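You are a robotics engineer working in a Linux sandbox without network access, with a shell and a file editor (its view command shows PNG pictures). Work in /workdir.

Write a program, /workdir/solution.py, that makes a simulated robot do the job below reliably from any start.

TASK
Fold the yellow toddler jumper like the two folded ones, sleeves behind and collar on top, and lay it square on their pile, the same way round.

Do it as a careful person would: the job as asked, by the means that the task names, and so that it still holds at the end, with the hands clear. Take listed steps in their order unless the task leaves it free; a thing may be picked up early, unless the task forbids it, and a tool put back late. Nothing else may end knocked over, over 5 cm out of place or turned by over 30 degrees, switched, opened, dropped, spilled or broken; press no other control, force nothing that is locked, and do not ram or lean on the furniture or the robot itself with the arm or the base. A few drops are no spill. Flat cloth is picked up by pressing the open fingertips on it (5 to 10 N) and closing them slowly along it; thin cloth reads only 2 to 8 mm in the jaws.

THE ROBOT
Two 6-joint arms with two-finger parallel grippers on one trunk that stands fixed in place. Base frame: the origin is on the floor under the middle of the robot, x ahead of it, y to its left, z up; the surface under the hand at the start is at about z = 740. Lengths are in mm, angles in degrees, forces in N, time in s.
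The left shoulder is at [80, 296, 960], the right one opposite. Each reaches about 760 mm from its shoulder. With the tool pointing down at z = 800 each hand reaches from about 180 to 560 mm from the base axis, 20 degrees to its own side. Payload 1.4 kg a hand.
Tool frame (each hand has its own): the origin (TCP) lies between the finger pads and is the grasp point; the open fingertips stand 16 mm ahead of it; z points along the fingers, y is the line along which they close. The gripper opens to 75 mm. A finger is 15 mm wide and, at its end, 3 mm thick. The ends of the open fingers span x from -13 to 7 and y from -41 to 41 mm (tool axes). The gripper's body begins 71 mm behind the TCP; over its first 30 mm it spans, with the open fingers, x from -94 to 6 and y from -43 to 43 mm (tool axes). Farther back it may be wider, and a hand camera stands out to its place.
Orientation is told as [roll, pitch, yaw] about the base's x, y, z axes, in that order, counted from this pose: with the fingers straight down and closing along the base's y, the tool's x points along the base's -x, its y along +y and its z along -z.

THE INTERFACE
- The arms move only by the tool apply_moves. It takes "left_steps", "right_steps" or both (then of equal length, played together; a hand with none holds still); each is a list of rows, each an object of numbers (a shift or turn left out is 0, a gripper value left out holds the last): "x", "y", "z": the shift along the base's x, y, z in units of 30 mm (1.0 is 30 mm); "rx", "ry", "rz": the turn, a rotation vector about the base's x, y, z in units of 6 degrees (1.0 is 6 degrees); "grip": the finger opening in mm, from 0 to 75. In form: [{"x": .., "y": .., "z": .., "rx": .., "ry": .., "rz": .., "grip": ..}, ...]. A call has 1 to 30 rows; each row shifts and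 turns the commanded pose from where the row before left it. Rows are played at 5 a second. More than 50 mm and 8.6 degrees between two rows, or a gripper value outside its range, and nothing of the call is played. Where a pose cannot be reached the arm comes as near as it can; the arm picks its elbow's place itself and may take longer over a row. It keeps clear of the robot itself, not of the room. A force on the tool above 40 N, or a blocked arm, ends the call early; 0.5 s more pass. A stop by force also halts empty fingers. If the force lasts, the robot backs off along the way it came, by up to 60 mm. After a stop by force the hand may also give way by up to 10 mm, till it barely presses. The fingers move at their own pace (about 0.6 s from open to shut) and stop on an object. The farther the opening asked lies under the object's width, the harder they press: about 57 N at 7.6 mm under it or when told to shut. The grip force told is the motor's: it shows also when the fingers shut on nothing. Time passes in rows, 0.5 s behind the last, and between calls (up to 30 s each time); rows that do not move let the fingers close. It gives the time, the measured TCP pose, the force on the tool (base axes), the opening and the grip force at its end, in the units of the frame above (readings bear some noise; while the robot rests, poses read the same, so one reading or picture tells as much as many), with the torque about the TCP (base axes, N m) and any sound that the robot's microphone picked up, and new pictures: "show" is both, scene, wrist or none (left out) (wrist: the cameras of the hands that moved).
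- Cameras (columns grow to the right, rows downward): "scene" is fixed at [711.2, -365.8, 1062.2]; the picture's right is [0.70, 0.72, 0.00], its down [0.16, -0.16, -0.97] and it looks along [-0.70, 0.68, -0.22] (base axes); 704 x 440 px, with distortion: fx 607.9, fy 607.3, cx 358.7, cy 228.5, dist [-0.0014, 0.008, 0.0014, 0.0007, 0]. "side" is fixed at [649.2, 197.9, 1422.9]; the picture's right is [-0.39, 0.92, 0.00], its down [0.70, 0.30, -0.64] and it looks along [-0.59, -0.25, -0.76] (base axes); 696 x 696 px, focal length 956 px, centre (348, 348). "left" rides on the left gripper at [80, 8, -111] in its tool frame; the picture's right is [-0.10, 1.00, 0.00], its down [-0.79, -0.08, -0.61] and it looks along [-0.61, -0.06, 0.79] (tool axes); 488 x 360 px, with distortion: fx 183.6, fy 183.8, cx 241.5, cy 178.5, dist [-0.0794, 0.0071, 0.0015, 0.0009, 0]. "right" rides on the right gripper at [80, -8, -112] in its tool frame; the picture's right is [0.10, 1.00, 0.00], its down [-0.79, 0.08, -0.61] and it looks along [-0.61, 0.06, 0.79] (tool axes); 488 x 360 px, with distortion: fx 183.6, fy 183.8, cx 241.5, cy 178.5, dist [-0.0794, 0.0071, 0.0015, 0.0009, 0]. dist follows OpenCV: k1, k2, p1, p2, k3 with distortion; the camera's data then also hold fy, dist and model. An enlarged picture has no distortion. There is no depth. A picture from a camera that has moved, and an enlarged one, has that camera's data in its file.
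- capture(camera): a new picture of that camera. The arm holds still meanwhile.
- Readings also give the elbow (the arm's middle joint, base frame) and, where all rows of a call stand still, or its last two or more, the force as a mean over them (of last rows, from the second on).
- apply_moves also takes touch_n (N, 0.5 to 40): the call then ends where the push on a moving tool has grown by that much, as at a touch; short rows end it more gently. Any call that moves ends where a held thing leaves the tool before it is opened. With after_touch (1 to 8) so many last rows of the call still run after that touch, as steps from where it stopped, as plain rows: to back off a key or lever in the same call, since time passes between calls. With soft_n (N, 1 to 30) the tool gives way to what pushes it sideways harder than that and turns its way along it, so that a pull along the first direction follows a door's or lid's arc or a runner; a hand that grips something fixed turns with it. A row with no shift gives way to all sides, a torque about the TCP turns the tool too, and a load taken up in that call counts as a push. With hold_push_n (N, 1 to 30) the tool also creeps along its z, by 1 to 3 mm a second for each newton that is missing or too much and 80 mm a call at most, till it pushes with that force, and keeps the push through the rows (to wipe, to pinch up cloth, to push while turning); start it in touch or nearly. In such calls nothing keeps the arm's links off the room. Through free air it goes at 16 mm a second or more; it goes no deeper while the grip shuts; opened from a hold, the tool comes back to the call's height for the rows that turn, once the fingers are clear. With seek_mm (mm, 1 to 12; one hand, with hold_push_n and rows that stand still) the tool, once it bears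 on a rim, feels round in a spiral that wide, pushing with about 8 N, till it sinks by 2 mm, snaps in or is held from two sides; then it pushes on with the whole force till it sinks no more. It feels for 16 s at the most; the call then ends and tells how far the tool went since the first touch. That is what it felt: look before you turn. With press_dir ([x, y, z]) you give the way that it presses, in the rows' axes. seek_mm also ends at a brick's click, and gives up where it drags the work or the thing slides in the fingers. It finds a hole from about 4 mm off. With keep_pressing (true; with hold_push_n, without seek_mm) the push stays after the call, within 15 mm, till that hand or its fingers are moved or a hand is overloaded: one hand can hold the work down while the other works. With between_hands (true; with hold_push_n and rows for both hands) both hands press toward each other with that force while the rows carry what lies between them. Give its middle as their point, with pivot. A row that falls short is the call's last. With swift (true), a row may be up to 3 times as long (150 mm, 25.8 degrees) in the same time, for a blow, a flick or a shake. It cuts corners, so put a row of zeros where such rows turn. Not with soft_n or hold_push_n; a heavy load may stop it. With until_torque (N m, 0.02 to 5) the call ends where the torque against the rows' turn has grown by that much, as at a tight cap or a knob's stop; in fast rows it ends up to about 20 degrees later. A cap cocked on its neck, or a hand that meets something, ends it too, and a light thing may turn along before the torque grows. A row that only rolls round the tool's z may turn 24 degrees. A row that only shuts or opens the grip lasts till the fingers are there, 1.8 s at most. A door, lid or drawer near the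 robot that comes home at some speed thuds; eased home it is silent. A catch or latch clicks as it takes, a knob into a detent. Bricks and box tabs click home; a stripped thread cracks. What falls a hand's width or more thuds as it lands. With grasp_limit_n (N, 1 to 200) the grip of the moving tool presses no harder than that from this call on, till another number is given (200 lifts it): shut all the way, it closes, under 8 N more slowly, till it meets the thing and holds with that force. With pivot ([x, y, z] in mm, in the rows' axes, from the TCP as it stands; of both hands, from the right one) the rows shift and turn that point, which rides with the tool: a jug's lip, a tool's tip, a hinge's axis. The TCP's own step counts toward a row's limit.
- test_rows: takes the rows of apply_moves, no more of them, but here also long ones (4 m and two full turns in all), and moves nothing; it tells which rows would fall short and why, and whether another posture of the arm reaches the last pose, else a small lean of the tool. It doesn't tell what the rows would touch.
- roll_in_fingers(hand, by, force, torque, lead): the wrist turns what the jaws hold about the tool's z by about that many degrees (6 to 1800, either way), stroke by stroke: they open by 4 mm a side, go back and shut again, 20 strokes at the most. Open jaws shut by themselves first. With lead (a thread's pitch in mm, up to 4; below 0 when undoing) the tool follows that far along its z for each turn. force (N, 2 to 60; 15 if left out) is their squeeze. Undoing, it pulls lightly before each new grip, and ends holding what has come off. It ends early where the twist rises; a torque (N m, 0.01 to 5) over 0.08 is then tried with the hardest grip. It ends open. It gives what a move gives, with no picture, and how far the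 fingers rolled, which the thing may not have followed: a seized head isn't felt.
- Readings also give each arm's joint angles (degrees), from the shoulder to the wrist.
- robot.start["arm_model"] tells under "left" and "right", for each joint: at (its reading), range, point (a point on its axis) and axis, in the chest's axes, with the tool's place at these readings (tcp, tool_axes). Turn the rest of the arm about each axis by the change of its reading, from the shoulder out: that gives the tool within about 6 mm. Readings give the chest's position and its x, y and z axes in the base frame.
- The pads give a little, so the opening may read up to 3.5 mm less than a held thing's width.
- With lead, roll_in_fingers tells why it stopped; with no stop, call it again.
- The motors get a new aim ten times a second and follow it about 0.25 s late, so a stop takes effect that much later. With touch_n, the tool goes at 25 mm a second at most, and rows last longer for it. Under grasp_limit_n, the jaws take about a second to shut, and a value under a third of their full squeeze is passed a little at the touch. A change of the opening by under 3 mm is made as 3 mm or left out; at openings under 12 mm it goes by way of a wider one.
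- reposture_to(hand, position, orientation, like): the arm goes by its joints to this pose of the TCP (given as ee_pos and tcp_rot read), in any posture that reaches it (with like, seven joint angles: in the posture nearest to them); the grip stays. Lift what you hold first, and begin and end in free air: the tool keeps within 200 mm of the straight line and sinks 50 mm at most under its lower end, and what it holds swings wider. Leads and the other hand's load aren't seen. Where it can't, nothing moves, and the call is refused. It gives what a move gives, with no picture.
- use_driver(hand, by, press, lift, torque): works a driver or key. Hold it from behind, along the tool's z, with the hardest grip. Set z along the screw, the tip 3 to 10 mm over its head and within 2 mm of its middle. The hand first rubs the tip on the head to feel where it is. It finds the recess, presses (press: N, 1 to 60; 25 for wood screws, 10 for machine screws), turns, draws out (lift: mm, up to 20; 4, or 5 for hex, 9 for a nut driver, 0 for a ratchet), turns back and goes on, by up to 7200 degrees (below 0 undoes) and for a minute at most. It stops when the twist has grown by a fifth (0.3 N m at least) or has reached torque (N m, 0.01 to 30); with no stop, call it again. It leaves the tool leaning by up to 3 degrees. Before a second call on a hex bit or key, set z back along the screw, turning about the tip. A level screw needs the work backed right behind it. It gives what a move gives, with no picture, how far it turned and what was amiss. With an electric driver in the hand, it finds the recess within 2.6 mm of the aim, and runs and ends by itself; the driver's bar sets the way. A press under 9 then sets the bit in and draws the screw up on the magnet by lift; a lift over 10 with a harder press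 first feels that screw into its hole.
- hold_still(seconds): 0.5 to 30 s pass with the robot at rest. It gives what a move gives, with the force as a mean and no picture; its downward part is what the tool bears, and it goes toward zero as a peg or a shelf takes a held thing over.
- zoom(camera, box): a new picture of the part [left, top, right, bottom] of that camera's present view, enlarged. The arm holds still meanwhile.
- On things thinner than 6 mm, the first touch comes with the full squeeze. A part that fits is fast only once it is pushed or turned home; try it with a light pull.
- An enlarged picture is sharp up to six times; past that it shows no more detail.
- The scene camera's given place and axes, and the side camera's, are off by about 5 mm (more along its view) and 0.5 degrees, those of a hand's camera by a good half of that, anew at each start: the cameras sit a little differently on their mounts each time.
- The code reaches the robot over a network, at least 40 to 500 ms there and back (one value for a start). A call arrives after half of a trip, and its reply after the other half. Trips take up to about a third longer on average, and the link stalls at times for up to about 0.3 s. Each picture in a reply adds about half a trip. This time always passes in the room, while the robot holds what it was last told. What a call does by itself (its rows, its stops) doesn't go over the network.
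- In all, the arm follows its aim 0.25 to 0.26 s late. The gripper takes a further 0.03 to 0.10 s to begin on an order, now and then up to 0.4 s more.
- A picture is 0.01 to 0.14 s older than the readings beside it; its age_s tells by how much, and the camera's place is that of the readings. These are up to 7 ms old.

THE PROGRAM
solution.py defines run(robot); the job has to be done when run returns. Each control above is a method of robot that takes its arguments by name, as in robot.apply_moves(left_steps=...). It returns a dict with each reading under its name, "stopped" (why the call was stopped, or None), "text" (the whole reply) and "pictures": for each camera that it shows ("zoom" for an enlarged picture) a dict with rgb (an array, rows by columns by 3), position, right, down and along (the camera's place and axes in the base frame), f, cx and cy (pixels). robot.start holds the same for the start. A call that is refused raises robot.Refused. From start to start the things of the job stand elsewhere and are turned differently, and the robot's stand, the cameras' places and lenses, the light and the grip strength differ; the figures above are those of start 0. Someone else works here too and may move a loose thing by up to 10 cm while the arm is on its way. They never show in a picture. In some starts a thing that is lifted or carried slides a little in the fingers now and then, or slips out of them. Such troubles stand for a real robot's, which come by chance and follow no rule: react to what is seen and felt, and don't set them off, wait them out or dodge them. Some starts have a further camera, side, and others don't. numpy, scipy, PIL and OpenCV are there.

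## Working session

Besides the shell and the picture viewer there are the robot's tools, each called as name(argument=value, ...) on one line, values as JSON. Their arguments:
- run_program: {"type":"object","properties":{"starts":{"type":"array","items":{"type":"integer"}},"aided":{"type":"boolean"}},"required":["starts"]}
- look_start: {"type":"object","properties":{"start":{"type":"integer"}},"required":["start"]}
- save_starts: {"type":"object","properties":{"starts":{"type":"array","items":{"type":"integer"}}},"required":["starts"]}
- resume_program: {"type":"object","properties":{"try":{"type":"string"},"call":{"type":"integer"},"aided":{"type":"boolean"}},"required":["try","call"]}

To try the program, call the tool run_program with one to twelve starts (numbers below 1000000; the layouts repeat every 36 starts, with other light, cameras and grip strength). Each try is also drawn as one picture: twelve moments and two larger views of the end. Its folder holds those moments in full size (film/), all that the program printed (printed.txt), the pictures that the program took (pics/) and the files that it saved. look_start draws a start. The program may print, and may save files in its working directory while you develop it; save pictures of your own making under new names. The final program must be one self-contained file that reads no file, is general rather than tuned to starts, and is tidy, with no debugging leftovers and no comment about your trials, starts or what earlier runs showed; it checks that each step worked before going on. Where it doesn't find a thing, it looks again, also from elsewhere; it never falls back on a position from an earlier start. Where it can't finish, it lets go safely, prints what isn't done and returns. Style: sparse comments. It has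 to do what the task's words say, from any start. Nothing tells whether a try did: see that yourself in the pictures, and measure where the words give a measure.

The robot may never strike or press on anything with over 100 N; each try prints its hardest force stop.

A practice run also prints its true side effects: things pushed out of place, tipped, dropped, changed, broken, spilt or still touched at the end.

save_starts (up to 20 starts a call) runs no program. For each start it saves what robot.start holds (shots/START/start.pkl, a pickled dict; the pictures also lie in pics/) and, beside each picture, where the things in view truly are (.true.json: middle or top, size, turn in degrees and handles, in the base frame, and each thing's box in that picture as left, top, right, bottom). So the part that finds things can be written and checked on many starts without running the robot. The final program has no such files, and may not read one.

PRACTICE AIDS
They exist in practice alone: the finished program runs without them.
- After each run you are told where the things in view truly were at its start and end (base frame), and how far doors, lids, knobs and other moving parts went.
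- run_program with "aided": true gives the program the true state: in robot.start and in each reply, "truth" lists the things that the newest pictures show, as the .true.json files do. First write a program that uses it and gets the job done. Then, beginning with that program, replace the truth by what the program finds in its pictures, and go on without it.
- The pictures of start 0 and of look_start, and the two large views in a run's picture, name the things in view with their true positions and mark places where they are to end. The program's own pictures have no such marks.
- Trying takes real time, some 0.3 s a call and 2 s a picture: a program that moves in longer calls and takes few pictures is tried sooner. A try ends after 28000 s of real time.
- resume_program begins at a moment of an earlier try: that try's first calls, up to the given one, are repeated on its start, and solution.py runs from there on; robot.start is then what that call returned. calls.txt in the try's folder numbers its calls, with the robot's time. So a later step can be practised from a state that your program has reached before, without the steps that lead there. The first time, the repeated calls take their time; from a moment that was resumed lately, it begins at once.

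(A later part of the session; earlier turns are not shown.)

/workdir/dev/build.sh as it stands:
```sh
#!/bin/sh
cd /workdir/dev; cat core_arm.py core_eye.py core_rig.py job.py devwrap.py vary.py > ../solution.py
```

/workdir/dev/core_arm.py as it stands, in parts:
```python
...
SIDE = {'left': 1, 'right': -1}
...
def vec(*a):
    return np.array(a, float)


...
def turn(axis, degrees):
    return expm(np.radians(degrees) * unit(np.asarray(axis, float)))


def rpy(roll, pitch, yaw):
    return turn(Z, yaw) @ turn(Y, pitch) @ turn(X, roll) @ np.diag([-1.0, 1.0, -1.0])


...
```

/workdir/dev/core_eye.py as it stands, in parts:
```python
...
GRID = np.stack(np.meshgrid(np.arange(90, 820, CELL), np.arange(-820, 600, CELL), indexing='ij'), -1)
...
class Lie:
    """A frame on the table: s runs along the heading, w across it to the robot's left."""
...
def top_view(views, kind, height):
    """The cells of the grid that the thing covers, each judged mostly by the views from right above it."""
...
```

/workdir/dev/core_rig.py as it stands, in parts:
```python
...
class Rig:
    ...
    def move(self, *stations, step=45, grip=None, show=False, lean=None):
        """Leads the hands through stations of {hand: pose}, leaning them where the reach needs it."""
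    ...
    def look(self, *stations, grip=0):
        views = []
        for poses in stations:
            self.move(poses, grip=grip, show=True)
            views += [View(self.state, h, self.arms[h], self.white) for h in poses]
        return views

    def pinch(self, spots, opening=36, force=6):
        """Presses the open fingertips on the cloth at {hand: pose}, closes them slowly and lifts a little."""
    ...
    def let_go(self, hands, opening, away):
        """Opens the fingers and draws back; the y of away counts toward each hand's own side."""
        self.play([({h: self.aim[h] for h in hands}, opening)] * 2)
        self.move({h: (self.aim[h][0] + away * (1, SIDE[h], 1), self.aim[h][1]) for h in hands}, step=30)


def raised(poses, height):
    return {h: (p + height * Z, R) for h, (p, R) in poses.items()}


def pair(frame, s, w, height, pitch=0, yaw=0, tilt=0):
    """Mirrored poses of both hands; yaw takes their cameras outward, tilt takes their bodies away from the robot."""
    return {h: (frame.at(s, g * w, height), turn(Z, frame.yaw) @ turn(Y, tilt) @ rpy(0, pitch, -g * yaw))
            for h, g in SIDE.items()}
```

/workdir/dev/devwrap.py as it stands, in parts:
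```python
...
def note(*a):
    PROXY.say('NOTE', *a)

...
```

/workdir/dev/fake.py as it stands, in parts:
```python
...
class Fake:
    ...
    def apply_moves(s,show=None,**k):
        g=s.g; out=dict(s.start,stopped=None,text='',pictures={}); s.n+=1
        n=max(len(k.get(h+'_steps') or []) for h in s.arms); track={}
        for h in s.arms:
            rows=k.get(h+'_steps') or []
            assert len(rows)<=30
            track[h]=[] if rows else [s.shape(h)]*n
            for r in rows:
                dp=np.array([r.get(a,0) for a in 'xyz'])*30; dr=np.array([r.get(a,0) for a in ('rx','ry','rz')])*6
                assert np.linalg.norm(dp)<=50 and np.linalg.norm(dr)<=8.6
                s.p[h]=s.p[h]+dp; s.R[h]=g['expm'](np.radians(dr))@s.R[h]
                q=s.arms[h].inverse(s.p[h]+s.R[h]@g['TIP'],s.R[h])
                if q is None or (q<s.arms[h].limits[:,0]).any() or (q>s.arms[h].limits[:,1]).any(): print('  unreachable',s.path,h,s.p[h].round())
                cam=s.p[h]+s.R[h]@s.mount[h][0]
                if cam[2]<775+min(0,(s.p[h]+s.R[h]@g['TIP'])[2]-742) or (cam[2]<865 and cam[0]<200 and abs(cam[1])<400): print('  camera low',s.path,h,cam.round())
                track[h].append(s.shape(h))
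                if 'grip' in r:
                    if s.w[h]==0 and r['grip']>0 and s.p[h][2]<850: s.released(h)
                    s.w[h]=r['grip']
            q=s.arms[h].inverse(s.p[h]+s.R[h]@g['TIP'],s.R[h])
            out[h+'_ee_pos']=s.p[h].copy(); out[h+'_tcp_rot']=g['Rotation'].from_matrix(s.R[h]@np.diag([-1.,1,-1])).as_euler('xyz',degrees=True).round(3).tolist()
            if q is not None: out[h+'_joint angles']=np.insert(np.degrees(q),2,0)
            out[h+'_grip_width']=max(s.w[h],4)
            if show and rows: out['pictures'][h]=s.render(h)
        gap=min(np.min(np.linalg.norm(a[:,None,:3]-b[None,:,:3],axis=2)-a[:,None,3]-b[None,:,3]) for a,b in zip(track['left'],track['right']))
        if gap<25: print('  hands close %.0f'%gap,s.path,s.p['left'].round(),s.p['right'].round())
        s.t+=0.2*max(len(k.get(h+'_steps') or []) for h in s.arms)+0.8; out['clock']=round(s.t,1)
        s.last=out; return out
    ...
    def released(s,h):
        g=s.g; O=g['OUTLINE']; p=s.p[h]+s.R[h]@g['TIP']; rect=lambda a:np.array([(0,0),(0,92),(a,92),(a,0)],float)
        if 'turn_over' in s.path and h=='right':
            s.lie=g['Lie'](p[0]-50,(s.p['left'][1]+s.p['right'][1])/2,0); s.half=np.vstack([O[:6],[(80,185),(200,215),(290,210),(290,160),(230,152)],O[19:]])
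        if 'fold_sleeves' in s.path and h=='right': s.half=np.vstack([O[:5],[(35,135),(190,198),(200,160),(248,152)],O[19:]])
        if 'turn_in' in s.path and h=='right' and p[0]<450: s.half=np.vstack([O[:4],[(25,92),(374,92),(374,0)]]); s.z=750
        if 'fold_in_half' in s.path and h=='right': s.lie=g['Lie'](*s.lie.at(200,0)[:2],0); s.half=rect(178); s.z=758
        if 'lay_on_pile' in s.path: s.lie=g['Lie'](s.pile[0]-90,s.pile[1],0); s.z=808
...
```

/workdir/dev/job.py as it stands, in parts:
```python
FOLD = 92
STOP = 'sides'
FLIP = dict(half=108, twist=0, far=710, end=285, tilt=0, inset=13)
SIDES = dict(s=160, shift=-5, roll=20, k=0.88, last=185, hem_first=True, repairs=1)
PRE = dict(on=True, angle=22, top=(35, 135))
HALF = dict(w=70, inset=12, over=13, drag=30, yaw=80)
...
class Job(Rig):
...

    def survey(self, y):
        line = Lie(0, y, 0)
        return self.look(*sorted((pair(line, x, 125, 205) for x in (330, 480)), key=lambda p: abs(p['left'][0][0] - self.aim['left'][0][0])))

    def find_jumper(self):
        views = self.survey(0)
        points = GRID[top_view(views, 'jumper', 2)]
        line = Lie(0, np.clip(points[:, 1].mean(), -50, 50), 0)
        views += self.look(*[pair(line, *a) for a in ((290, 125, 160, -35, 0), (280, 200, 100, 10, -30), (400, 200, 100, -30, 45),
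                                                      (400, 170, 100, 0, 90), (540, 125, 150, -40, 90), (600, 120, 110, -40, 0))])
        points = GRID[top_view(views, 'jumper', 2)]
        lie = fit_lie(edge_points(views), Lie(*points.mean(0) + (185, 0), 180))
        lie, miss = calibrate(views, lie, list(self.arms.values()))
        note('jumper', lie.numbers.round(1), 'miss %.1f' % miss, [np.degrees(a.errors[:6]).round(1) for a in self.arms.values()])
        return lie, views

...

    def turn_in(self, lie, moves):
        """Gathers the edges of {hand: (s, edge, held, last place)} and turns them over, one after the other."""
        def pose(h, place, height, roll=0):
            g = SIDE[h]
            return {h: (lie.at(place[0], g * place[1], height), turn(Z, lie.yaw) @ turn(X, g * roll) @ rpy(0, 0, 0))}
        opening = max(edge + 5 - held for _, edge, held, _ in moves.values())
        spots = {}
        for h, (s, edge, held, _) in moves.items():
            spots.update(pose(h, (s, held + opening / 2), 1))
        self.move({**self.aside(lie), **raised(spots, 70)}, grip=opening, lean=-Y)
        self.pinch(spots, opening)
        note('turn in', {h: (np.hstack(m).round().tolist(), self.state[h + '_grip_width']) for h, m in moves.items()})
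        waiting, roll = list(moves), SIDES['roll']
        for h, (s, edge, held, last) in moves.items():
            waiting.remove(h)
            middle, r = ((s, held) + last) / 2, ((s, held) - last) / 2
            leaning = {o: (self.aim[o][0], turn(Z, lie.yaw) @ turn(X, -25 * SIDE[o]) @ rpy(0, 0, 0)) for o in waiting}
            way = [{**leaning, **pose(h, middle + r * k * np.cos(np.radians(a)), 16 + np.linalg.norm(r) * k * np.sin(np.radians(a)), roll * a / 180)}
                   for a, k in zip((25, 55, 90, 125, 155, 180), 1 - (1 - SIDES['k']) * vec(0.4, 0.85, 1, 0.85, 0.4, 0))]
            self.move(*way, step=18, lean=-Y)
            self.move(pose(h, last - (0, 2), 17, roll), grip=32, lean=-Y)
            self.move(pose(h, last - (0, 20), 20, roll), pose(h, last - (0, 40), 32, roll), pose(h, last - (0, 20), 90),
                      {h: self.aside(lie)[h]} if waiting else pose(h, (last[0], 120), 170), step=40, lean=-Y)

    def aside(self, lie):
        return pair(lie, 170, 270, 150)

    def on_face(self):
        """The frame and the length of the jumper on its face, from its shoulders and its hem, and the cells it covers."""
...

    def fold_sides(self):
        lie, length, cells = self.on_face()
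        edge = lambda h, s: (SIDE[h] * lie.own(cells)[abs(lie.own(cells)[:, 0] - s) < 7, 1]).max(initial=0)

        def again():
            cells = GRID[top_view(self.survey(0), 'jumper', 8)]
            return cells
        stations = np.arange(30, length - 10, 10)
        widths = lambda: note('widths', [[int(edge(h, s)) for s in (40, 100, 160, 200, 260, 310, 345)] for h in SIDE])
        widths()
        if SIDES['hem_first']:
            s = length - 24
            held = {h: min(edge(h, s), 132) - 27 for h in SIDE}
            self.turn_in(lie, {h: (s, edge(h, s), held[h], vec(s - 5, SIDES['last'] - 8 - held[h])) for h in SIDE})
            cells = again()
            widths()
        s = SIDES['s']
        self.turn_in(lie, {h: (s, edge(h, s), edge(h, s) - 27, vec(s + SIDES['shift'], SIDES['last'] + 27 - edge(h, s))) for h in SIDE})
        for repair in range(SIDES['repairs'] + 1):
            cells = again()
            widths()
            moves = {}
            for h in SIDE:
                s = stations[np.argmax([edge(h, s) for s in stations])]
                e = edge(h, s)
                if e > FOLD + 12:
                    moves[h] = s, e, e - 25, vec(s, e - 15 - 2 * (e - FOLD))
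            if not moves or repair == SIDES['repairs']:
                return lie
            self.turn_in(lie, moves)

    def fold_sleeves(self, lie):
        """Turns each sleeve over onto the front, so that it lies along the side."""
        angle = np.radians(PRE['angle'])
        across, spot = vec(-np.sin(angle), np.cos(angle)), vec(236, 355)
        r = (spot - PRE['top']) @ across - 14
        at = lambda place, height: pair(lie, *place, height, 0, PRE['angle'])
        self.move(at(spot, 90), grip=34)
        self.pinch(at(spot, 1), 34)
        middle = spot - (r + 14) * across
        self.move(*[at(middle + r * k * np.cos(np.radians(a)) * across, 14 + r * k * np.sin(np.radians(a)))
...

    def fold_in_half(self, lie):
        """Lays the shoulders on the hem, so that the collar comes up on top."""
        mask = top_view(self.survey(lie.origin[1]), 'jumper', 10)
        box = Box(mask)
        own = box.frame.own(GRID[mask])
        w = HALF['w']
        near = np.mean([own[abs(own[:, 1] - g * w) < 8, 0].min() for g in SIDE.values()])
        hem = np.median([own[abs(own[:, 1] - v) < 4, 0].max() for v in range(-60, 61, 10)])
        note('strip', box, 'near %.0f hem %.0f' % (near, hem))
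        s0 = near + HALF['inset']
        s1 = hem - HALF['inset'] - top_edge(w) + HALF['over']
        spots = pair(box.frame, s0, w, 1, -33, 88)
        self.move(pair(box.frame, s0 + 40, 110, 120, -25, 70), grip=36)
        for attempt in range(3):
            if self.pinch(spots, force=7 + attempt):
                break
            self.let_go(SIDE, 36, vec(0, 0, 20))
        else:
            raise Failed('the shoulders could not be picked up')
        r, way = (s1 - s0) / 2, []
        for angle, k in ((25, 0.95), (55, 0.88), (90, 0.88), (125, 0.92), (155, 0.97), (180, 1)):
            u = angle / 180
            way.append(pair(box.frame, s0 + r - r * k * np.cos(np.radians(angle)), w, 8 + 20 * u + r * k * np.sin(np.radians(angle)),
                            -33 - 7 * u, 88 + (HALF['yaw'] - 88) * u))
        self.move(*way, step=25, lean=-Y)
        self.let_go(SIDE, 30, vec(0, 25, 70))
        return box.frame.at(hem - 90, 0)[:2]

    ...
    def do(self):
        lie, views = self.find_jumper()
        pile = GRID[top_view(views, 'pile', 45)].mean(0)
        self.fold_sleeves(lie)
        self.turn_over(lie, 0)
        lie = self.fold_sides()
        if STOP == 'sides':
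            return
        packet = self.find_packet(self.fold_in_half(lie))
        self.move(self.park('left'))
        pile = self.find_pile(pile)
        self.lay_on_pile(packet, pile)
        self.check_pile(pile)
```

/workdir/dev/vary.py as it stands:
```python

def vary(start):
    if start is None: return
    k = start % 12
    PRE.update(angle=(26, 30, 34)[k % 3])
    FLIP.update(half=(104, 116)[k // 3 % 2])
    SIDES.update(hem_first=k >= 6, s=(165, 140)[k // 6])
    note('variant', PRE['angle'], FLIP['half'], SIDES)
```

View /workdir/v/a.png

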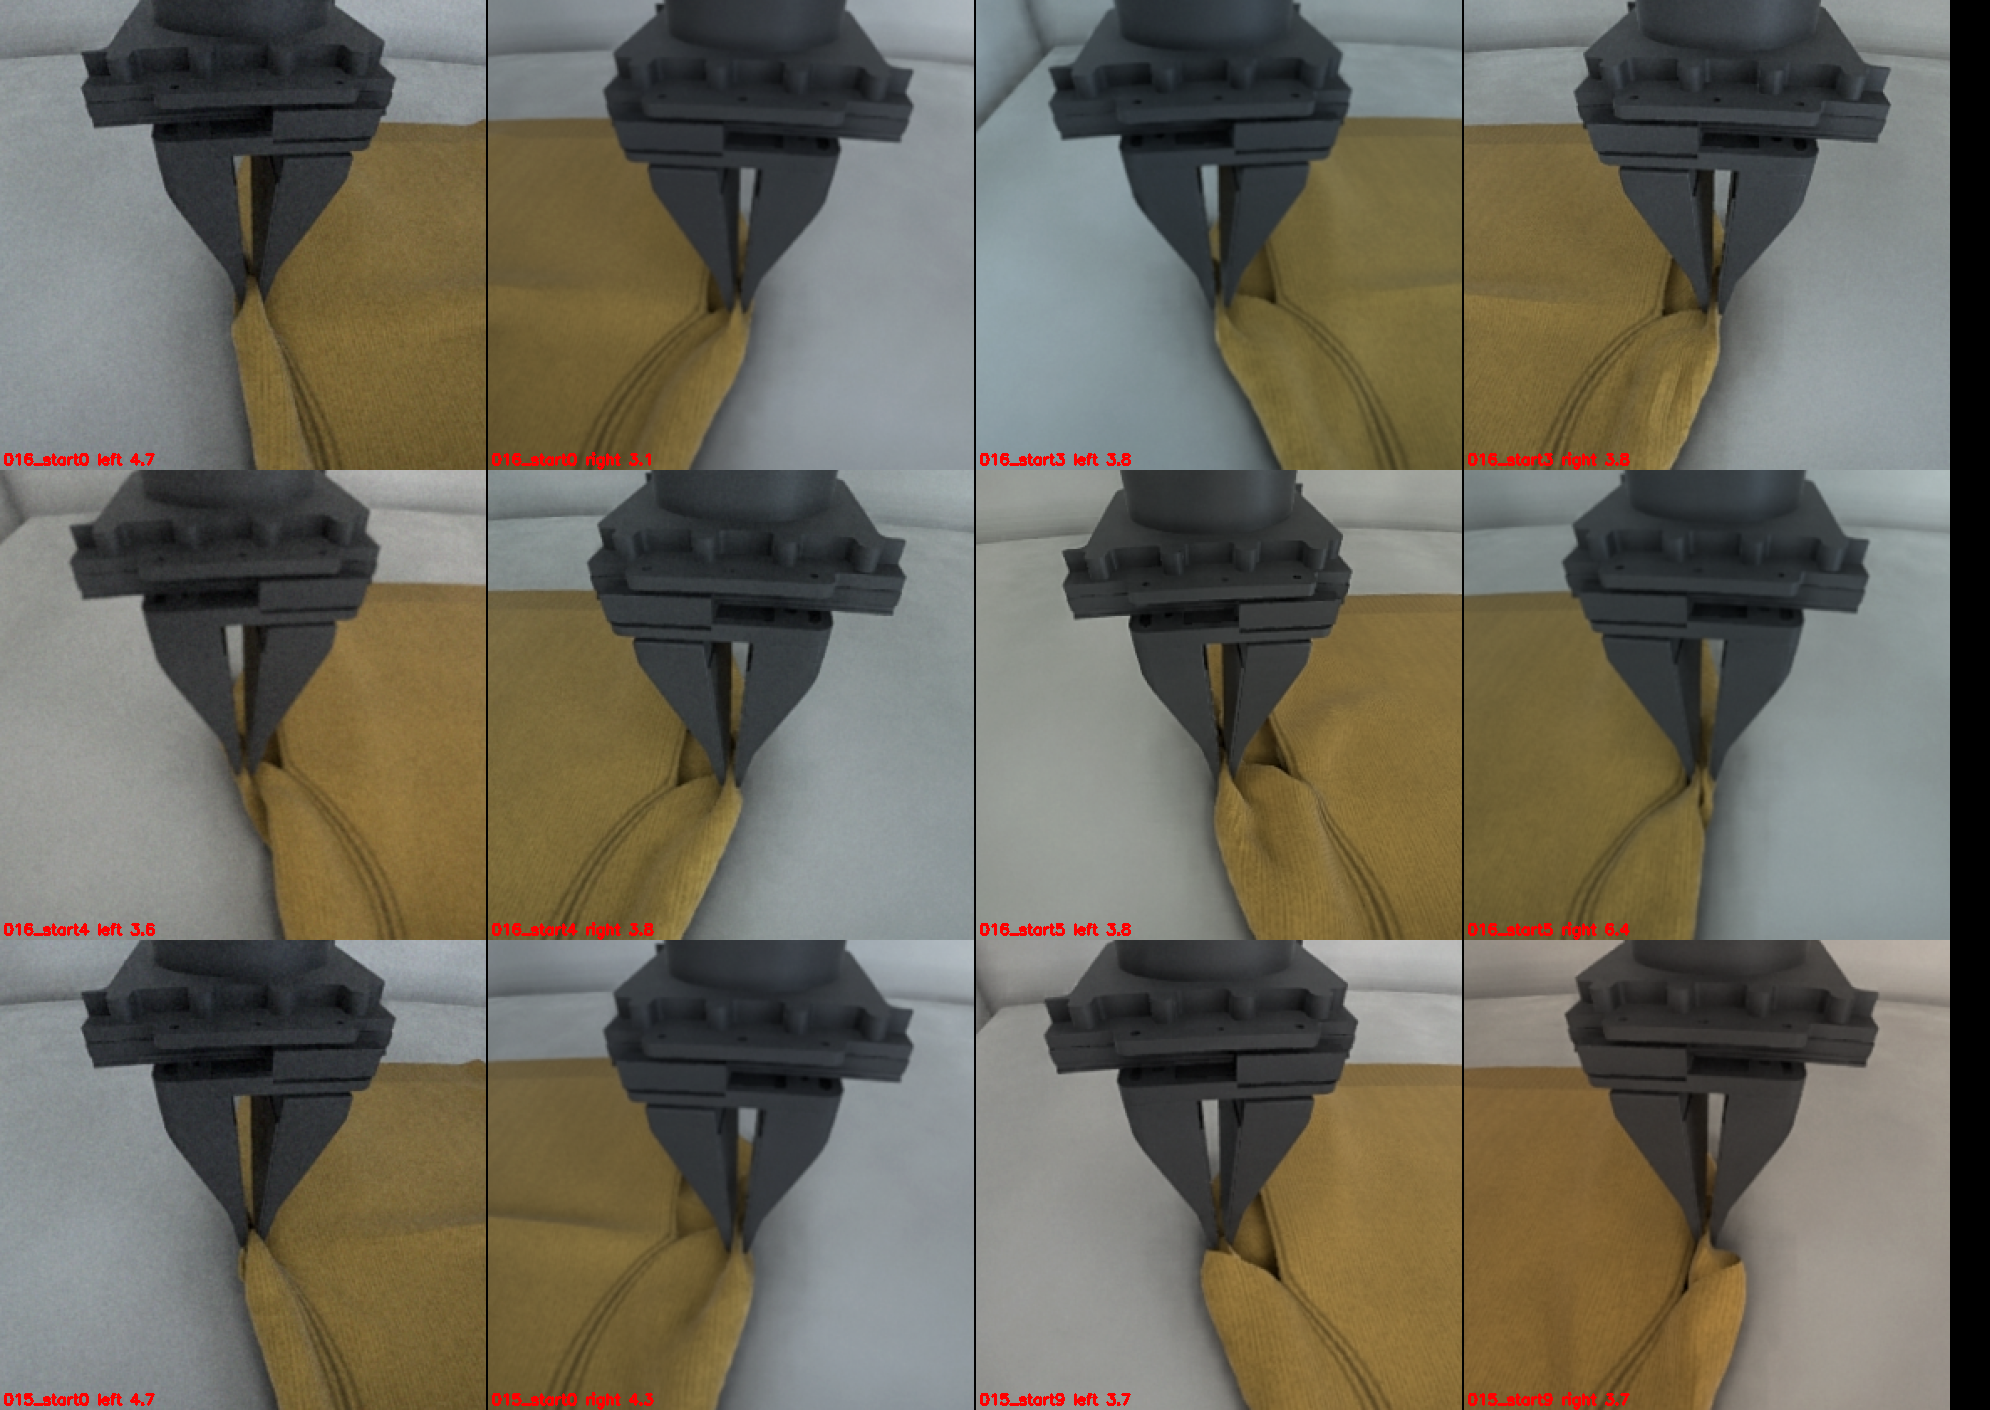

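```bash
cd /workdir/dev
cp job.py job_016.py; python3 - <<'E'
s=open('job.py').read()
s=s.replace("SIDES = dict(s=160, shift=-5, roll=20, k=0.88, last=185, hem_first=True, repairs=1)","SIDES = dict(ops=(165,), shift=-5, roll=20, top=50, last=185, repairs=1, cuff=False)")
s=s.replace("FLIP = dict(half=108","FLIP = dict(half=116").replace("PRE = dict(on=True, angle=22","PRE = dict(on=True, angle=27")
old=s[s.index("    def turn_in(self"):s.index("    def aside(self")]
new='''    def turn_in(self, lie, hand, s, edge, last):
        """Gathers the edge at (s, edge) and turns it over to the place last."""
        g, roll = SIDE[hand], SIDES['roll']

        def pose(place, height, roll=0):
            return {hand: (lie.at(place[0], g * place[1], height), turn(Z, lie.yaw) @ turn(X, g * roll) @ rpy(0, 0, 0))}
        spot = pose((s, edge - 11), 1)
        self.move({**self.aside(lie), **raised(spot, 70)}, grip=32, lean=-Y)
        for attempt in range(3):
            if self.pinch(spot, 32, 6 + attempt):
                break
            self.let_go([hand], 32, vec(0, 0, 15))
        note('turn in', hand, np.r_[s, edge, last].round(), self.state[hand + '_grip_width'], attempt)
        held = vec(s, edge - 27)
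        middle, r = (held + last) / 2, (held - last) / 2
        rise = min(0.88 * np.linalg.norm(r), SIDES['top'] - 16)
        self.move(*[pose(middle + r * k * np.cos(np.radians(a)), 16 + rise * np.sin(np.radians(a)), roll * a / 180)
                    for a, k in ((25, 0.95), (55, 0.9), (90, 1), (125, 0.9), (155, 0.95), (180, 1))], step=18, lean=-Y)
        self.move(pose(last - (0, 2), 17, roll), grip=32, lean=-Y)
        self.move(pose(last - (0, 20), 20, roll), pose(last - (0, 40), 32, roll), pose(last - (0, 20), 90), pose((last[0], 120), 170), step=40, lean=-Y)

    def sleeve_across(self, lie, hand, s, edge):
        """Takes a cuff, lays the sleeve across the back, which turns that side in, and turns it back toward the hem."""
        g = SIDE[hand]
        pose = lambda s, w, height, yaw: {hand: (lie.at(s, g * w, height), rpy(0, 0, lie.yaw + g * yaw))}
        spot = pose(s, edge - 11, 1, 10)
        self.move({**self.aside(lie), **raised(spot, 70)}, grip=32, lean=-Y)
        for attempt in range(3):
            if self.pinch(spot, 32, 6 + attempt):
                break
            self.let_go([hand], 32, vec(0, 0, 15))
        note('cuff', hand, round(s), round(edge), self.state[hand + '_grip_width'], attempt)
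        r, sm = SIDES['lever'], SIDES['across']
        way = [pose(s - 20, edge + 15, 55, 15), pose(265, 275, 130, 20)]
        way += [pose(240 + (sm - 240) * (a - 55) / 115, FOLD + r * k * np.cos(np.radians(a)), 10 + r * k * np.sin(np.radians(a)), 0.45 * (90 - a))
                for a, k in ((55, 0.93), (90, 0.9), (125, 0.94), (155, 0.98), (172, 1))]
        far, end = vec(sm, FOLD - r), vec(*SIDES['end'])
        middle, half = (far + end) / 2, (far - end) / 2
        way += [pose(*middle + half * k * np.cos(np.radians(a)), 20 + np.linalg.norm(half) * k * np.sin(np.radians(a)), -37 + a / 6)
                for a, k in ((25, 0.95), (55, 0.88), (90, 0.85), (125, 0.88), (155, 0.95), (180, 1))]
        self.move(*way, step=30)
        self.move(pose(*end + (0, 2), 20, -7), grip=32)
        self.move(pose(*end + (0, 10), 26, -7), pose(*end + (0, 10), 90, -7), pose(250, 130, 170, 0), step=30)

'''
s=s.replace(old,new)
old=s[s.index("    def fold_sides(self"):s.index("    def fold_in_half(self")]
new='''    def fold_sides(self):
        lie, length, cells = self.on_face()
        edge = lambda h, s: (SIDE[h] * lie.own(cells)[abs(lie.own(cells)[:, 0] - s) < 7, 1]).max(initial=0)
        stations = np.arange(30, length - 10, 10)
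        widths = lambda: note('widths', [[int(edge(h, s)) for s in (40, 100, 160, 200, 260, 310, 345)] for h in SIDE])
        widths()
        for s in SIDES['ops']:
            for h in SIDE:
                if SIDES['cuff']:
                    own = lie.own(cells) * (1, SIDE[h])
                    s = own[own[:, 1] > 158, 0].max() - 22
                    self.sleeve_across(lie, h, s, edge(h, s))
                else:
                    e = edge(h, s)
                    last = SIDES['last'] + 27 - e if s == SIDES['ops'][0] else e - 11 - 2 * (e - FOLD) + 20
                    self.turn_in(lie, h, s, e, vec(s + SIDES['shift'] * (s < 200), last))
            cells = GRID[top_view(self.survey(0), 'jumper', 8)]
            widths()
        for repair in range(SIDES['repairs']):
            for h in SIDE:
                s = stations[np.argmax([edge(h, s) for s in stations])]
                e = edge(h, s)
                if e > FOLD + 12:
                    self.turn_in(lie, h, s, e, vec(s, e - 11 - 2 * (e - FOLD) + 6))
            cells = GRID[top_view(self.survey(0), 'jumper', 8)]
            widths()
        return lie

    def fold_sleeves(self, lie):
        """Turns each sleeve over onto the front, so that it lies along the side."""
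        angle = np.radians(PRE['angle'])
        across, spot = vec(-np.sin(angle), np.cos(angle)), vec(236, 355)
        r = (spot - PRE['top']) @ across - 14
        at = lambda place, height, tilt=0: pair(lie, *place, height, 0, PRE['angle'], tilt)
        self.move(at(spot, 90), grip=34)
        self.pinch(at(spot, 1), 34)
        middle = spot - (r + 14) * across
        self.move(*[at(middle + r * k * np.cos(np.radians(a)) * across, 14 + r * k * np.sin(np.radians(a)), min(a / 5, 20))
                    for a, k in ((25, 0.95), (55, 0.88), (90, 0.85), (125, 0.88), (155, 0.95), (180, 1))], step=30)
        self.move(at(middle - (r + 2) * across, 15, 20), grip=34)
        last = middle - (r + 12) * across
        self.move(at(last, 22, 20), at(last - (10, 0), 50, 20), at(last - (70, 0), 100), step=30)

'''
s=s.replace(old,new)
s=s.replace("        self.fold_sleeves(lie)\n","        if PRE['on']:\n            self.fold_sleeves(lie)\n")
old=s[s.index("    def survey(self"):s.index("    def find_jumper(self")]
new='''    def survey(self, y):
        line = Lie(0, y, 0)
        stations = [pair(line, *a) for a in ((330, 125, 205), (470, 200, 190), (540, 100, 160, -10, 40))]
        return self.look(*stations[::1 if self.aim['left'][0][0] < 440 else -1])

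'''
s=s.replace(old,new)
open('job.py','w').write(s)
open('vary.py','w').write('''
def vary(start):
    if start is None: return
    k = start % 12
    if k % 3 == 0:
        SIDES.update(ops=((165,), (165,), (180,), (180,))[k // 3], top=(40, 55)[k // 3 % 2])
    if k % 3 == 1:
        SIDES.update(ops=((280, 130), (120, 280), (250, 100), (140, 290))[k // 3], top=60)
    if k % 3 == 2:
        PRE.update(on=False); FLIP.update(half=135)
        SIDES.update(ops=(0,), cuff=True, lever=(255, 270)[k // 3 % 2], across=(225, 195)[k // 6], end=(335, 55), top=60)
    note('variant', PRE['on'], FLIP['half'], SIDES)
''')
s=open('fake.py').read()
s=s.replace("if 'turn_in' in s.path and h=='right' and p[0]<450:","if ('turn_in' in s.path and p[0]<450 or 'sleeve_across' in s.path) and h=='right':")
s=s.replace("(290,210),(290,160),(230,152)]","(350,210),(350,160),(230,152)]")
open('fake.py','w').write(s)
E
./build.sh; V=1 python3 fake.py 9 1 2 11 | grep -v "widths\|jumper"
```

```text
NOTE variant True 116 {'ops': (180,), 'shift': -5, 'roll': 20, 'top': 55, 'last': 185, 'repairs': 1, 'cuff': False}
NOTE on face [235.   -0.   -0.  367.7]
NOTE turn in left [180. 210. 175.   2.] 4 0
NOTE turn in right [180. 210. 175.   2.] 4 0
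NOTE variant True 116 {'ops': (280, 130), 'shift': -5, 'roll': 20, 'top': 60, 'last': 185, 'repairs': 1, 'cuff': False}
NOTE on face [ 2.358e+02  2.000e-01 -0.000e+00  3.682e+02]
NOTE turn in left [280. 212. 280.   0.] 4 0
NOTE turn in right [280. 212. 280.  -0.] 4 0
NOTE turn in left [130. 198. 125.  -5.] 4 0
NOTE turn in right [130. 198. 125.  -5.] 4 0
NOTE variant False 135 {'ops': (0,), 'shift': -5, 'roll': 20, 'top': 60, 'last': 185, 'repairs': 1, 'cuff': True, 'lever': 255, 'across': 225, 'end': (335, 55)}
NOTE on face [ 2.347e+02  5.000e-01 -1.000e-01  3.689e+02]
NOTE cuff left 325 210 4 0
NOTE cuff right 326 208 4 0
NOTE variant False 135 {'ops': (0,), 'shift': -5, 'roll': 20, 'top': 60, 'last': 185, 'repairs': 1, 'cuff': True, 'lever': 270, 'across': 195, 'end': (335, 55)}
NOTE on face [2.348e+02 2.000e-01 0.000e+00 3.676e+02]
NOTE cuff left 323 210 4 0
NOTE cuff right 323 208 4 0
start 9
  time 114 calls 53
start 1
  time 156 calls 72
start 2
  time 111 calls 47
start 11
  time 112 calls 47
```

```bash
cd /workdir/dev; sed -i 's/return pair(lie, 170, 270, 150)/return pair(lie, 120, 400, 160)/' job.py; sed -i 's/if gap<25/if gap<75/' fake.py; ./build.sh; python3 fake.py 9 1 2 11 
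```

```text
start 9
  hands close 62 ['find_jumper', 'survey', 'look'] [534. 104. 914.] [ 534. -104.  915.]
  hands close 62 ['fold_sides', 'on_face', 'survey', 'look'] [534. 105. 914.] [ 534. -104.  914.]
  hands close 62 ['fold_sides', 'survey', 'look'] [534. 105. 914.] [ 534. -104.  914.]
  hands close 62 ['fold_sides', 'survey', 'look'] [534. 105. 914.] [ 534. -104.  914.]
  time 115 calls 53
start 1
  hands close 61 ['find_jumper', 'survey', 'look'] [534. 104. 914.] [ 534. -104.  915.]
  hands close 62 ['fold_sides', 'on_face', 'survey', 'look'] [535. 105. 913.] [ 535. -105.  914.]
  hands close 62 ['fold_sides', 'survey', 'look'] [535. 105. 913.] [ 535. -105.  914.]
  hands close 62 ['fold_sides', 'survey', 'look'] [535. 105. 913.] [ 535. -105.  914.]
  hands close 62 ['fold_sides', 'survey', 'look'] [535. 105. 913.] [ 535. -105.  914.]
  time 159 calls 72
start 2
  hands close 62 ['find_jumper', 'survey', 'look'] [534. 104. 914.] [ 534. -104.  914.]
  hands close 63 ['fold_sides', 'on_face', 'survey', 'look'] [534. 105. 914.] [ 534. -105.  913.]
  hands close 63 ['fold_sides', 'survey', 'look'] [534. 105. 914.] [ 534. -105.  913.]
  hands close 63 ['fold_sides', 'survey', 'look'] [534. 105. 914.] [ 534. -105.  913.]
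  time 112 calls 47
start 11
  hands close 62 ['find_jumper', 'survey', 'look'] [534. 104. 914.] [ 534. -104.  915.]
  hands close 63 ['fold_sides', 'on_face', 'survey', 'look'] [534. 105. 914.] [ 535. -105.  913.]
  hands close 63 ['fold_sides', 'survey', 'look'] [534. 105. 914.] [ 535. -105.  913.]
  hands close 63 ['fold_sides', 'survey', 'look'] [534. 105. 914.] [ 535. -105.  913.]
  time 113 calls 47
```

```bash
cd /workdir/dev; sed -i 's/(540, 100, 160, -10, 40)/(530, 115, 170, -10, 25)/' job.py; ./build.sh; python3 fake.py 9 2
```

```text
start 9
  time 114 calls 53
start 2
  time 110 calls 47
```

run_program(starts=[0,1,2,3,4,5,6,7,8,9,10,11])

```text
start 0: the program ran to its end; ended at 147 s after 79 calls; force stops 0; side effects: none; picture: runs/017_start0/film.png
truly, at the start (base frame, mm): yellow toddler jumper middle [359.0, 101.0, 742.0], its own corners (two of the hem, then the upper outer ends) [[259.0, 454.0, 746.0], [257.0, -252.0, 746.0], [500.0, -64.0, 741.0], [501.0, 265.0, 741.0]], the middle of its top edge [542.0, 100.0, 742.0], 100% lying open; folded toddler jumper middle [302.0, -454.0, 778.0], turned -89.0 degrees; folded toddler jumper middle [296.0, -447.0, 753.0], turned -91.0 degrees
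truly, at the end (base frame, mm): yellow toddler jumper middle [425.0, 27.0, 749.0], its own corners (two of the hem, then the upper outer ends) [[536.0, 73.0, 752.0], [573.0, -20.0, 748.0], [285.0, -34.0, 755.0], [279.0, 50.0, 756.0]], the middle of its top edge [240.0, 12.0, 742.0], 48% lying open; folded toddler jumper middle [302.0, -454.0, 778.0], turned -89.0 degrees; folded toddler jumper middle [296.0, -447.0, 753.0], turned -91.0 degrees

start 1: the program ran to its end; ended at 8 s after 4 calls; force stops 0; side effects: none; picture: runs/017_start1/film.png
truly, at the start (base frame, mm): yellow toddler jumper middle [442.0, 12.0, 742.0], its own corners (two of the hem, then the upper outer ends) [[362.0, 371.0, 746.0], [320.0, -334.0, 746.0], [574.0, -160.0, 741.0], [593.0, 168.0, 741.0]], the middle of its top edge [625.0, 1.0, 742.0], 100% lying open; folded toddler jumper middle [352.0, -554.0, 778.0], turned -89.0 degrees; folded toddler jumper middle [346.0, -547.0, 753.0], turned -91.0 degrees
truly, at the end (base frame, mm): yellow toddler jumper middle [442.0, 12.0, 742.0], its own corners (two of the hem, then the upper outer ends) [[362.0, 371.0, 746.0], [320.0, -334.0, 746.0], [574.0, -160.0, 741.0], [593.0, 168.0, 741.0]], the middle of its top edge [625.0, 1.0, 742.0], 100% lying open; folded toddler jumper middle [346.0, -547.0, 753.0], turned -91.0 degrees; folded toddler jumper middle [352.0, -554.0, 778.0], turned -89.0 degrees
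FAILED 4 Stopped('stopped in row 6 (right hand): the arm was blocked; the commanded pose is now the ['find_jumper', 'look', 'move', 'play']

start 2: the program ran to its end; ended at 170 s after 73 calls; force stops 0; side effects: none; picture: runs/017_start2/film.png
truly, at the start (base frame, mm): yellow toddler jumper middle [430.0, 66.0, 742.0], its own corners (two of the hem, then the upper outer ends) [[313.0, 414.0, 746.0], [346.0, -291.0, 746.0], [579.0, -91.0, 741.0], [564.0, 237.0, 741.0]], the middle of its top edge [613.0, 75.0, 742.0], 100% lying open
truly, at the end (base frame, mm): yellow toddler jumper middle [438.0, 11.0, 750.0], its own corners (two of the hem, then the upper outer ends) [[571.0, 76.0, 759.0], [583.0, -11.0, 751.0], [340.0, -65.0, 780.0], [358.0, 91.0, 765.0]], the middle of its top edge [249.0, 4.0, 743.0], 46% lying open

start 3: the program ran to its end; ended at 138 s after 69 calls; force stops 0; side effects: none; picture: runs/017_start3/film.png
truly, at the start (base frame, mm): yellow toddler jumper middle [466.0, -47.0, 742.0], its own corners (two of the hem, then the upper outer ends) [[368.0, 307.0, 746.0], [363.0, -399.0, 746.0], [606.0, -212.0, 741.0], [609.0, 116.0, 741.0]], the middle of its top edge [649.0, -48.0, 742.0], 100% lying open; folded toddler jumper middle [352.0, -604.0, 778.0], turned -89.0 degrees; folded toddler jumper middle [346.0, -597.0, 753.0], turned -91.0 degrees
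truly, at the end (base frame, mm): yellow toddler jumper middle [429.0, 21.0, 749.0], its own corners (two of the hem, then the upper outer ends) [[548.0, 66.0, 758.0], [565.0, -61.0, 759.0], [283.0, -26.0, 747.0], [287.0, 94.0, 746.0]], the middle of its top edge [243.0, 14.0, 742.0], 51% lying open
FAILED 69 Stopped('stopped in row 9 (left hand): the arm was blocked (forearm on something outside); ['fold_sides', 'turn_in', 'move', 'play']

start 4: the program ran to its end; ended at 197 s after 98 calls; force stops 0; side effects: none; picture: runs/017_start4/film.png
truly, at the start (base frame, mm): yellow toddler jumper middle [441.0, 1.0, 742.0], its own corners (two of the hem, then the upper outer ends) [[350.0, 357.0, 746.0], [330.0, -349.0, 746.0], [578.0, -167.0, 741.0], [587.0, 161.0, 741.0]], the middle of its top edge [624.0, -4.0, 742.0], 100% lying open
truly, at the end (base frame, mm): yellow toddler jumper middle [433.0, 5.0, 750.0], its own corners (two of the hem, then the upper outer ends) [[546.0, 8.0, 756.0], [525.0, -38.0, 756.0], [284.0, -19.0, 755.0], [325.0, 75.0, 768.0]], the middle of its top edge [250.0, -5.0, 742.0], 48% lying open

start 5: the program ran to its end; ended at 147 s after 73 calls; force stops 0; side effects: none; picture: runs/017_start5/film.png
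truly, at the start (base frame, mm): yellow toddler jumper middle [380.0, 68.0, 742.0], its own corners (two of the hem, then the upper outer ends) [[299.0, 426.0, 746.0], [260.0, -279.0, 746.0], [512.0, -104.0, 741.0], [531.0, 224.0, 741.0]], the middle of its top edge [563.0, 58.0, 742.0], 100% lying open; folded toddler jumper middle [302.0, -504.0, 778.0], turned -89.0 degrees; folded toddler jumper middle [296.0, -497.0, 753.0], turned -91.0 degrees
truly, at the end (base frame, mm): yellow toddler jumper middle [436.0, -7.0, 751.0], its own corners (two of the hem, then the upper outer ends) [[577.0, 41.0, 748.0], [581.0, -53.0, 748.0], [349.0, -90.0, 774.0], [348.0, 72.0, 779.0]], the middle of its top edge [246.0, -11.0, 748.0], 42% lying open

start 6: the program ran to its end; ended at 184 s after 79 calls; force stops 0; side effects: none; picture: runs/017_start6/film.png
truly, at the start (base frame, mm): yellow toddler jumper middle [463.0, -100.0, 742.0], its own corners (two of the hem, then the upper outer ends) [[362.0, 253.0, 746.0], [362.0, -453.0, 746.0], [605.0, -265.0, 741.0], [605.0, 64.0, 741.0]], the middle of its top edge [646.0, -100.0, 742.0], 100% lying open; folded toddler jumper middle [402.0, -604.0, 778.0], turned -89.0 degrees; folded toddler jumper middle [396.0, -597.0, 753.0], turned -91.0 degrees
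truly, at the end (base frame, mm): yellow toddler jumper middle [441.0, 6.0, 750.0], its own corners (two of the hem, then the upper outer ends) [[588.0, 33.0, 748.0], [556.0, -62.0, 767.0], [297.0, -42.0, 752.0], [327.0, 62.0, 768.0]], the middle of its top edge [257.0, 3.0, 742.0], 48% lying open

start 7: the program ran to its end; ended at 177 s after 98 calls; force stops 0; side effects: none; picture: runs/017_start7/film.png
truly, at the start (base frame, mm): yellow toddler jumper middle [413.0, 50.0, 742.0], its own corners (two of the hem, then the upper outer ends) [[312.0, 403.0, 746.0], [312.0, -303.0, 746.0], [555.0, -115.0, 741.0], [555.0, 214.0, 741.0]], the middle of its top edge [596.0, 50.0, 742.0], 100% lying open
truly, at the end (base frame, mm): yellow toddler jumper middle [428.0, -5.0, 750.0], its own corners (two of the hem, then the upper outer ends) [[537.0, 17.0, 754.0], [561.0, -59.0, 747.0], [298.0, -39.0, 762.0], [296.0, 43.0, 763.0]], the middle of its top edge [240.0, 4.0, 742.0], 47% lying open; folded toddler jumper middle [352.0, -454.0, 778.0], turned -89.0 degrees; folded toddler jumper middle [346.0, -447.0, 753.0], turned -91.0 degrees

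start 8: the program ran to its end; ended at 159 s after 73 calls; force stops 0; side effects: none; picture: runs/017_start8/film.png
truly, at the start (base frame, mm): yellow toddler jumper middle [413.0, 0.0, 742.0], its own corners (two of the hem, then the upper outer ends) [[312.0, 353.0, 746.0], [312.0, -353.0, 746.0], [555.0, -165.0, 741.0], [555.0, 164.0, 741.0]], the middle of its top edge [596.0, 0.0, 742.0], 100% lying open; folded toddler jumper middle [352.0, -504.0, 778.0], turned -89.0 degrees; folded toddler jumper middle [346.0, -497.0, 753.0], turned -91.0 degrees
truly, at the end (base frame, mm): yellow toddler jumper middle [426.0, -3.0, 749.0], its own corners (two of the hem, then the upper outer ends) [[575.0, 46.0, 747.0], [578.0, -32.0, 748.0], [319.0, -94.0, 778.0], [320.0, 81.0, 770.0]], the middle of its top edge [235.0, -9.0, 742.0], 47% lying open; folded toddler jumper middle [352.0, -504.0, 778.0], turned -89.0 degrees; folded toddler jumper middle [346.0, -497.0, 753.0], turned -91.0 degrees

start 9: the program ran to its end; ended at 168 s after 79 calls; force stops 0; side effects: none; picture: runs/017_start9/film.png
truly, at the start (base frame, mm): yellow toddler jumper middle [363.0, -100.0, 742.0], its own corners (two of the hem, then the upper outer ends) [[262.0, 253.0, 746.0], [262.0, -453.0, 746.0], [505.0, -264.0, 741.0], [505.0, 64.0, 741.0]], the middle of its top edge [546.0, -100.0, 742.0], 100% lying open; folded toddler jumper middle [302.0, -604.0, 778.0], turned -89.0 degrees; folded toddler jumper middle [296.0, -597.0, 753.0], turned -91.0 degrees
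truly, at the end (base frame, mm): yellow toddler jumper middle [426.0, -9.0, 748.0], its own corners (two of the hem, then the upper outer ends) [[561.0, 59.0, 750.0], [552.0, -60.0, 750.0], [277.0, -61.0, 749.0], [284.0, 38.0, 746.0]], the middle of its top edge [239.0, -8.0, 742.0], 48% lying open

start 10: the program ran to its end; ended at 189 s after 98 calls; force stops 0; side effects: none; picture: runs/017_start10/film.png
truly, at the start (base frame, mm): yellow toddler jumper middle [463.0, -50.0, 742.0], its own corners (two of the hem, then the upper outer ends) [[362.0, 303.0, 746.0], [362.0, -403.0, 746.0], [605.0, -215.0, 741.0], [605.0, 114.0, 741.0]], the middle of its top edge [646.0, -50.0, 742.0], 100% lying open; folded toddler jumper middle [402.0, -554.0, 778.0], turned -89.0 degrees; folded toddler jumper middle [396.0, -547.0, 753.0], turned -91.0 degrees
truly, at the end (base frame, mm): yellow toddler jumper middle [428.0, 23.0, 749.0], its own corners (two of the hem, then the upper outer ends) [[566.0, 86.0, 761.0], [532.0, -7.0, 758.0], [280.0, -16.0, 754.0], [285.0, 75.0, 760.0]], the middle of its top edge [239.0, 11.0, 742.0], 48% lying open

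start 11: the program ran to its end; ended at 167 s after 73 calls; force stops 0; side effects: none; picture: runs/017_start11/film.png
truly, at the start (base frame, mm): yellow toddler jumper middle [363.0, 50.0, 742.0], its own corners (two of the hem, then the upper outer ends) [[262.0, 403.0, 746.0], [262.0, -303.0, 746.0], [505.0, -114.0, 741.0], [505.0, 214.0, 741.0]], the middle of its top edge [546.0, 50.0, 742.0], 100% lying open; folded toddler jumper middle [302.0, -454.0, 778.0], turned -89.0 degrees; folded toddler jumper middle [296.0, -447.0, 753.0], turned -91.0 degrees
truly, at the end (base frame, mm): yellow toddler jumper middle [442.0, -3.0, 750.0], its own corners (two of the hem, then the upper outer ends) [[586.0, 47.0, 749.0], [587.0, -46.0, 750.0], [343.0, -95.0, 780.0], [354.0, 85.0, 779.0]], the middle of its top edge [255.0, -3.0, 749.0], 44% lying open; folded toddler jumper middle [302.0, -454.0, 778.0], turned -89.0 degrees; folded toddler jumper middle [296.0, -447.0, 753.0], turned -91.0 degrees
```

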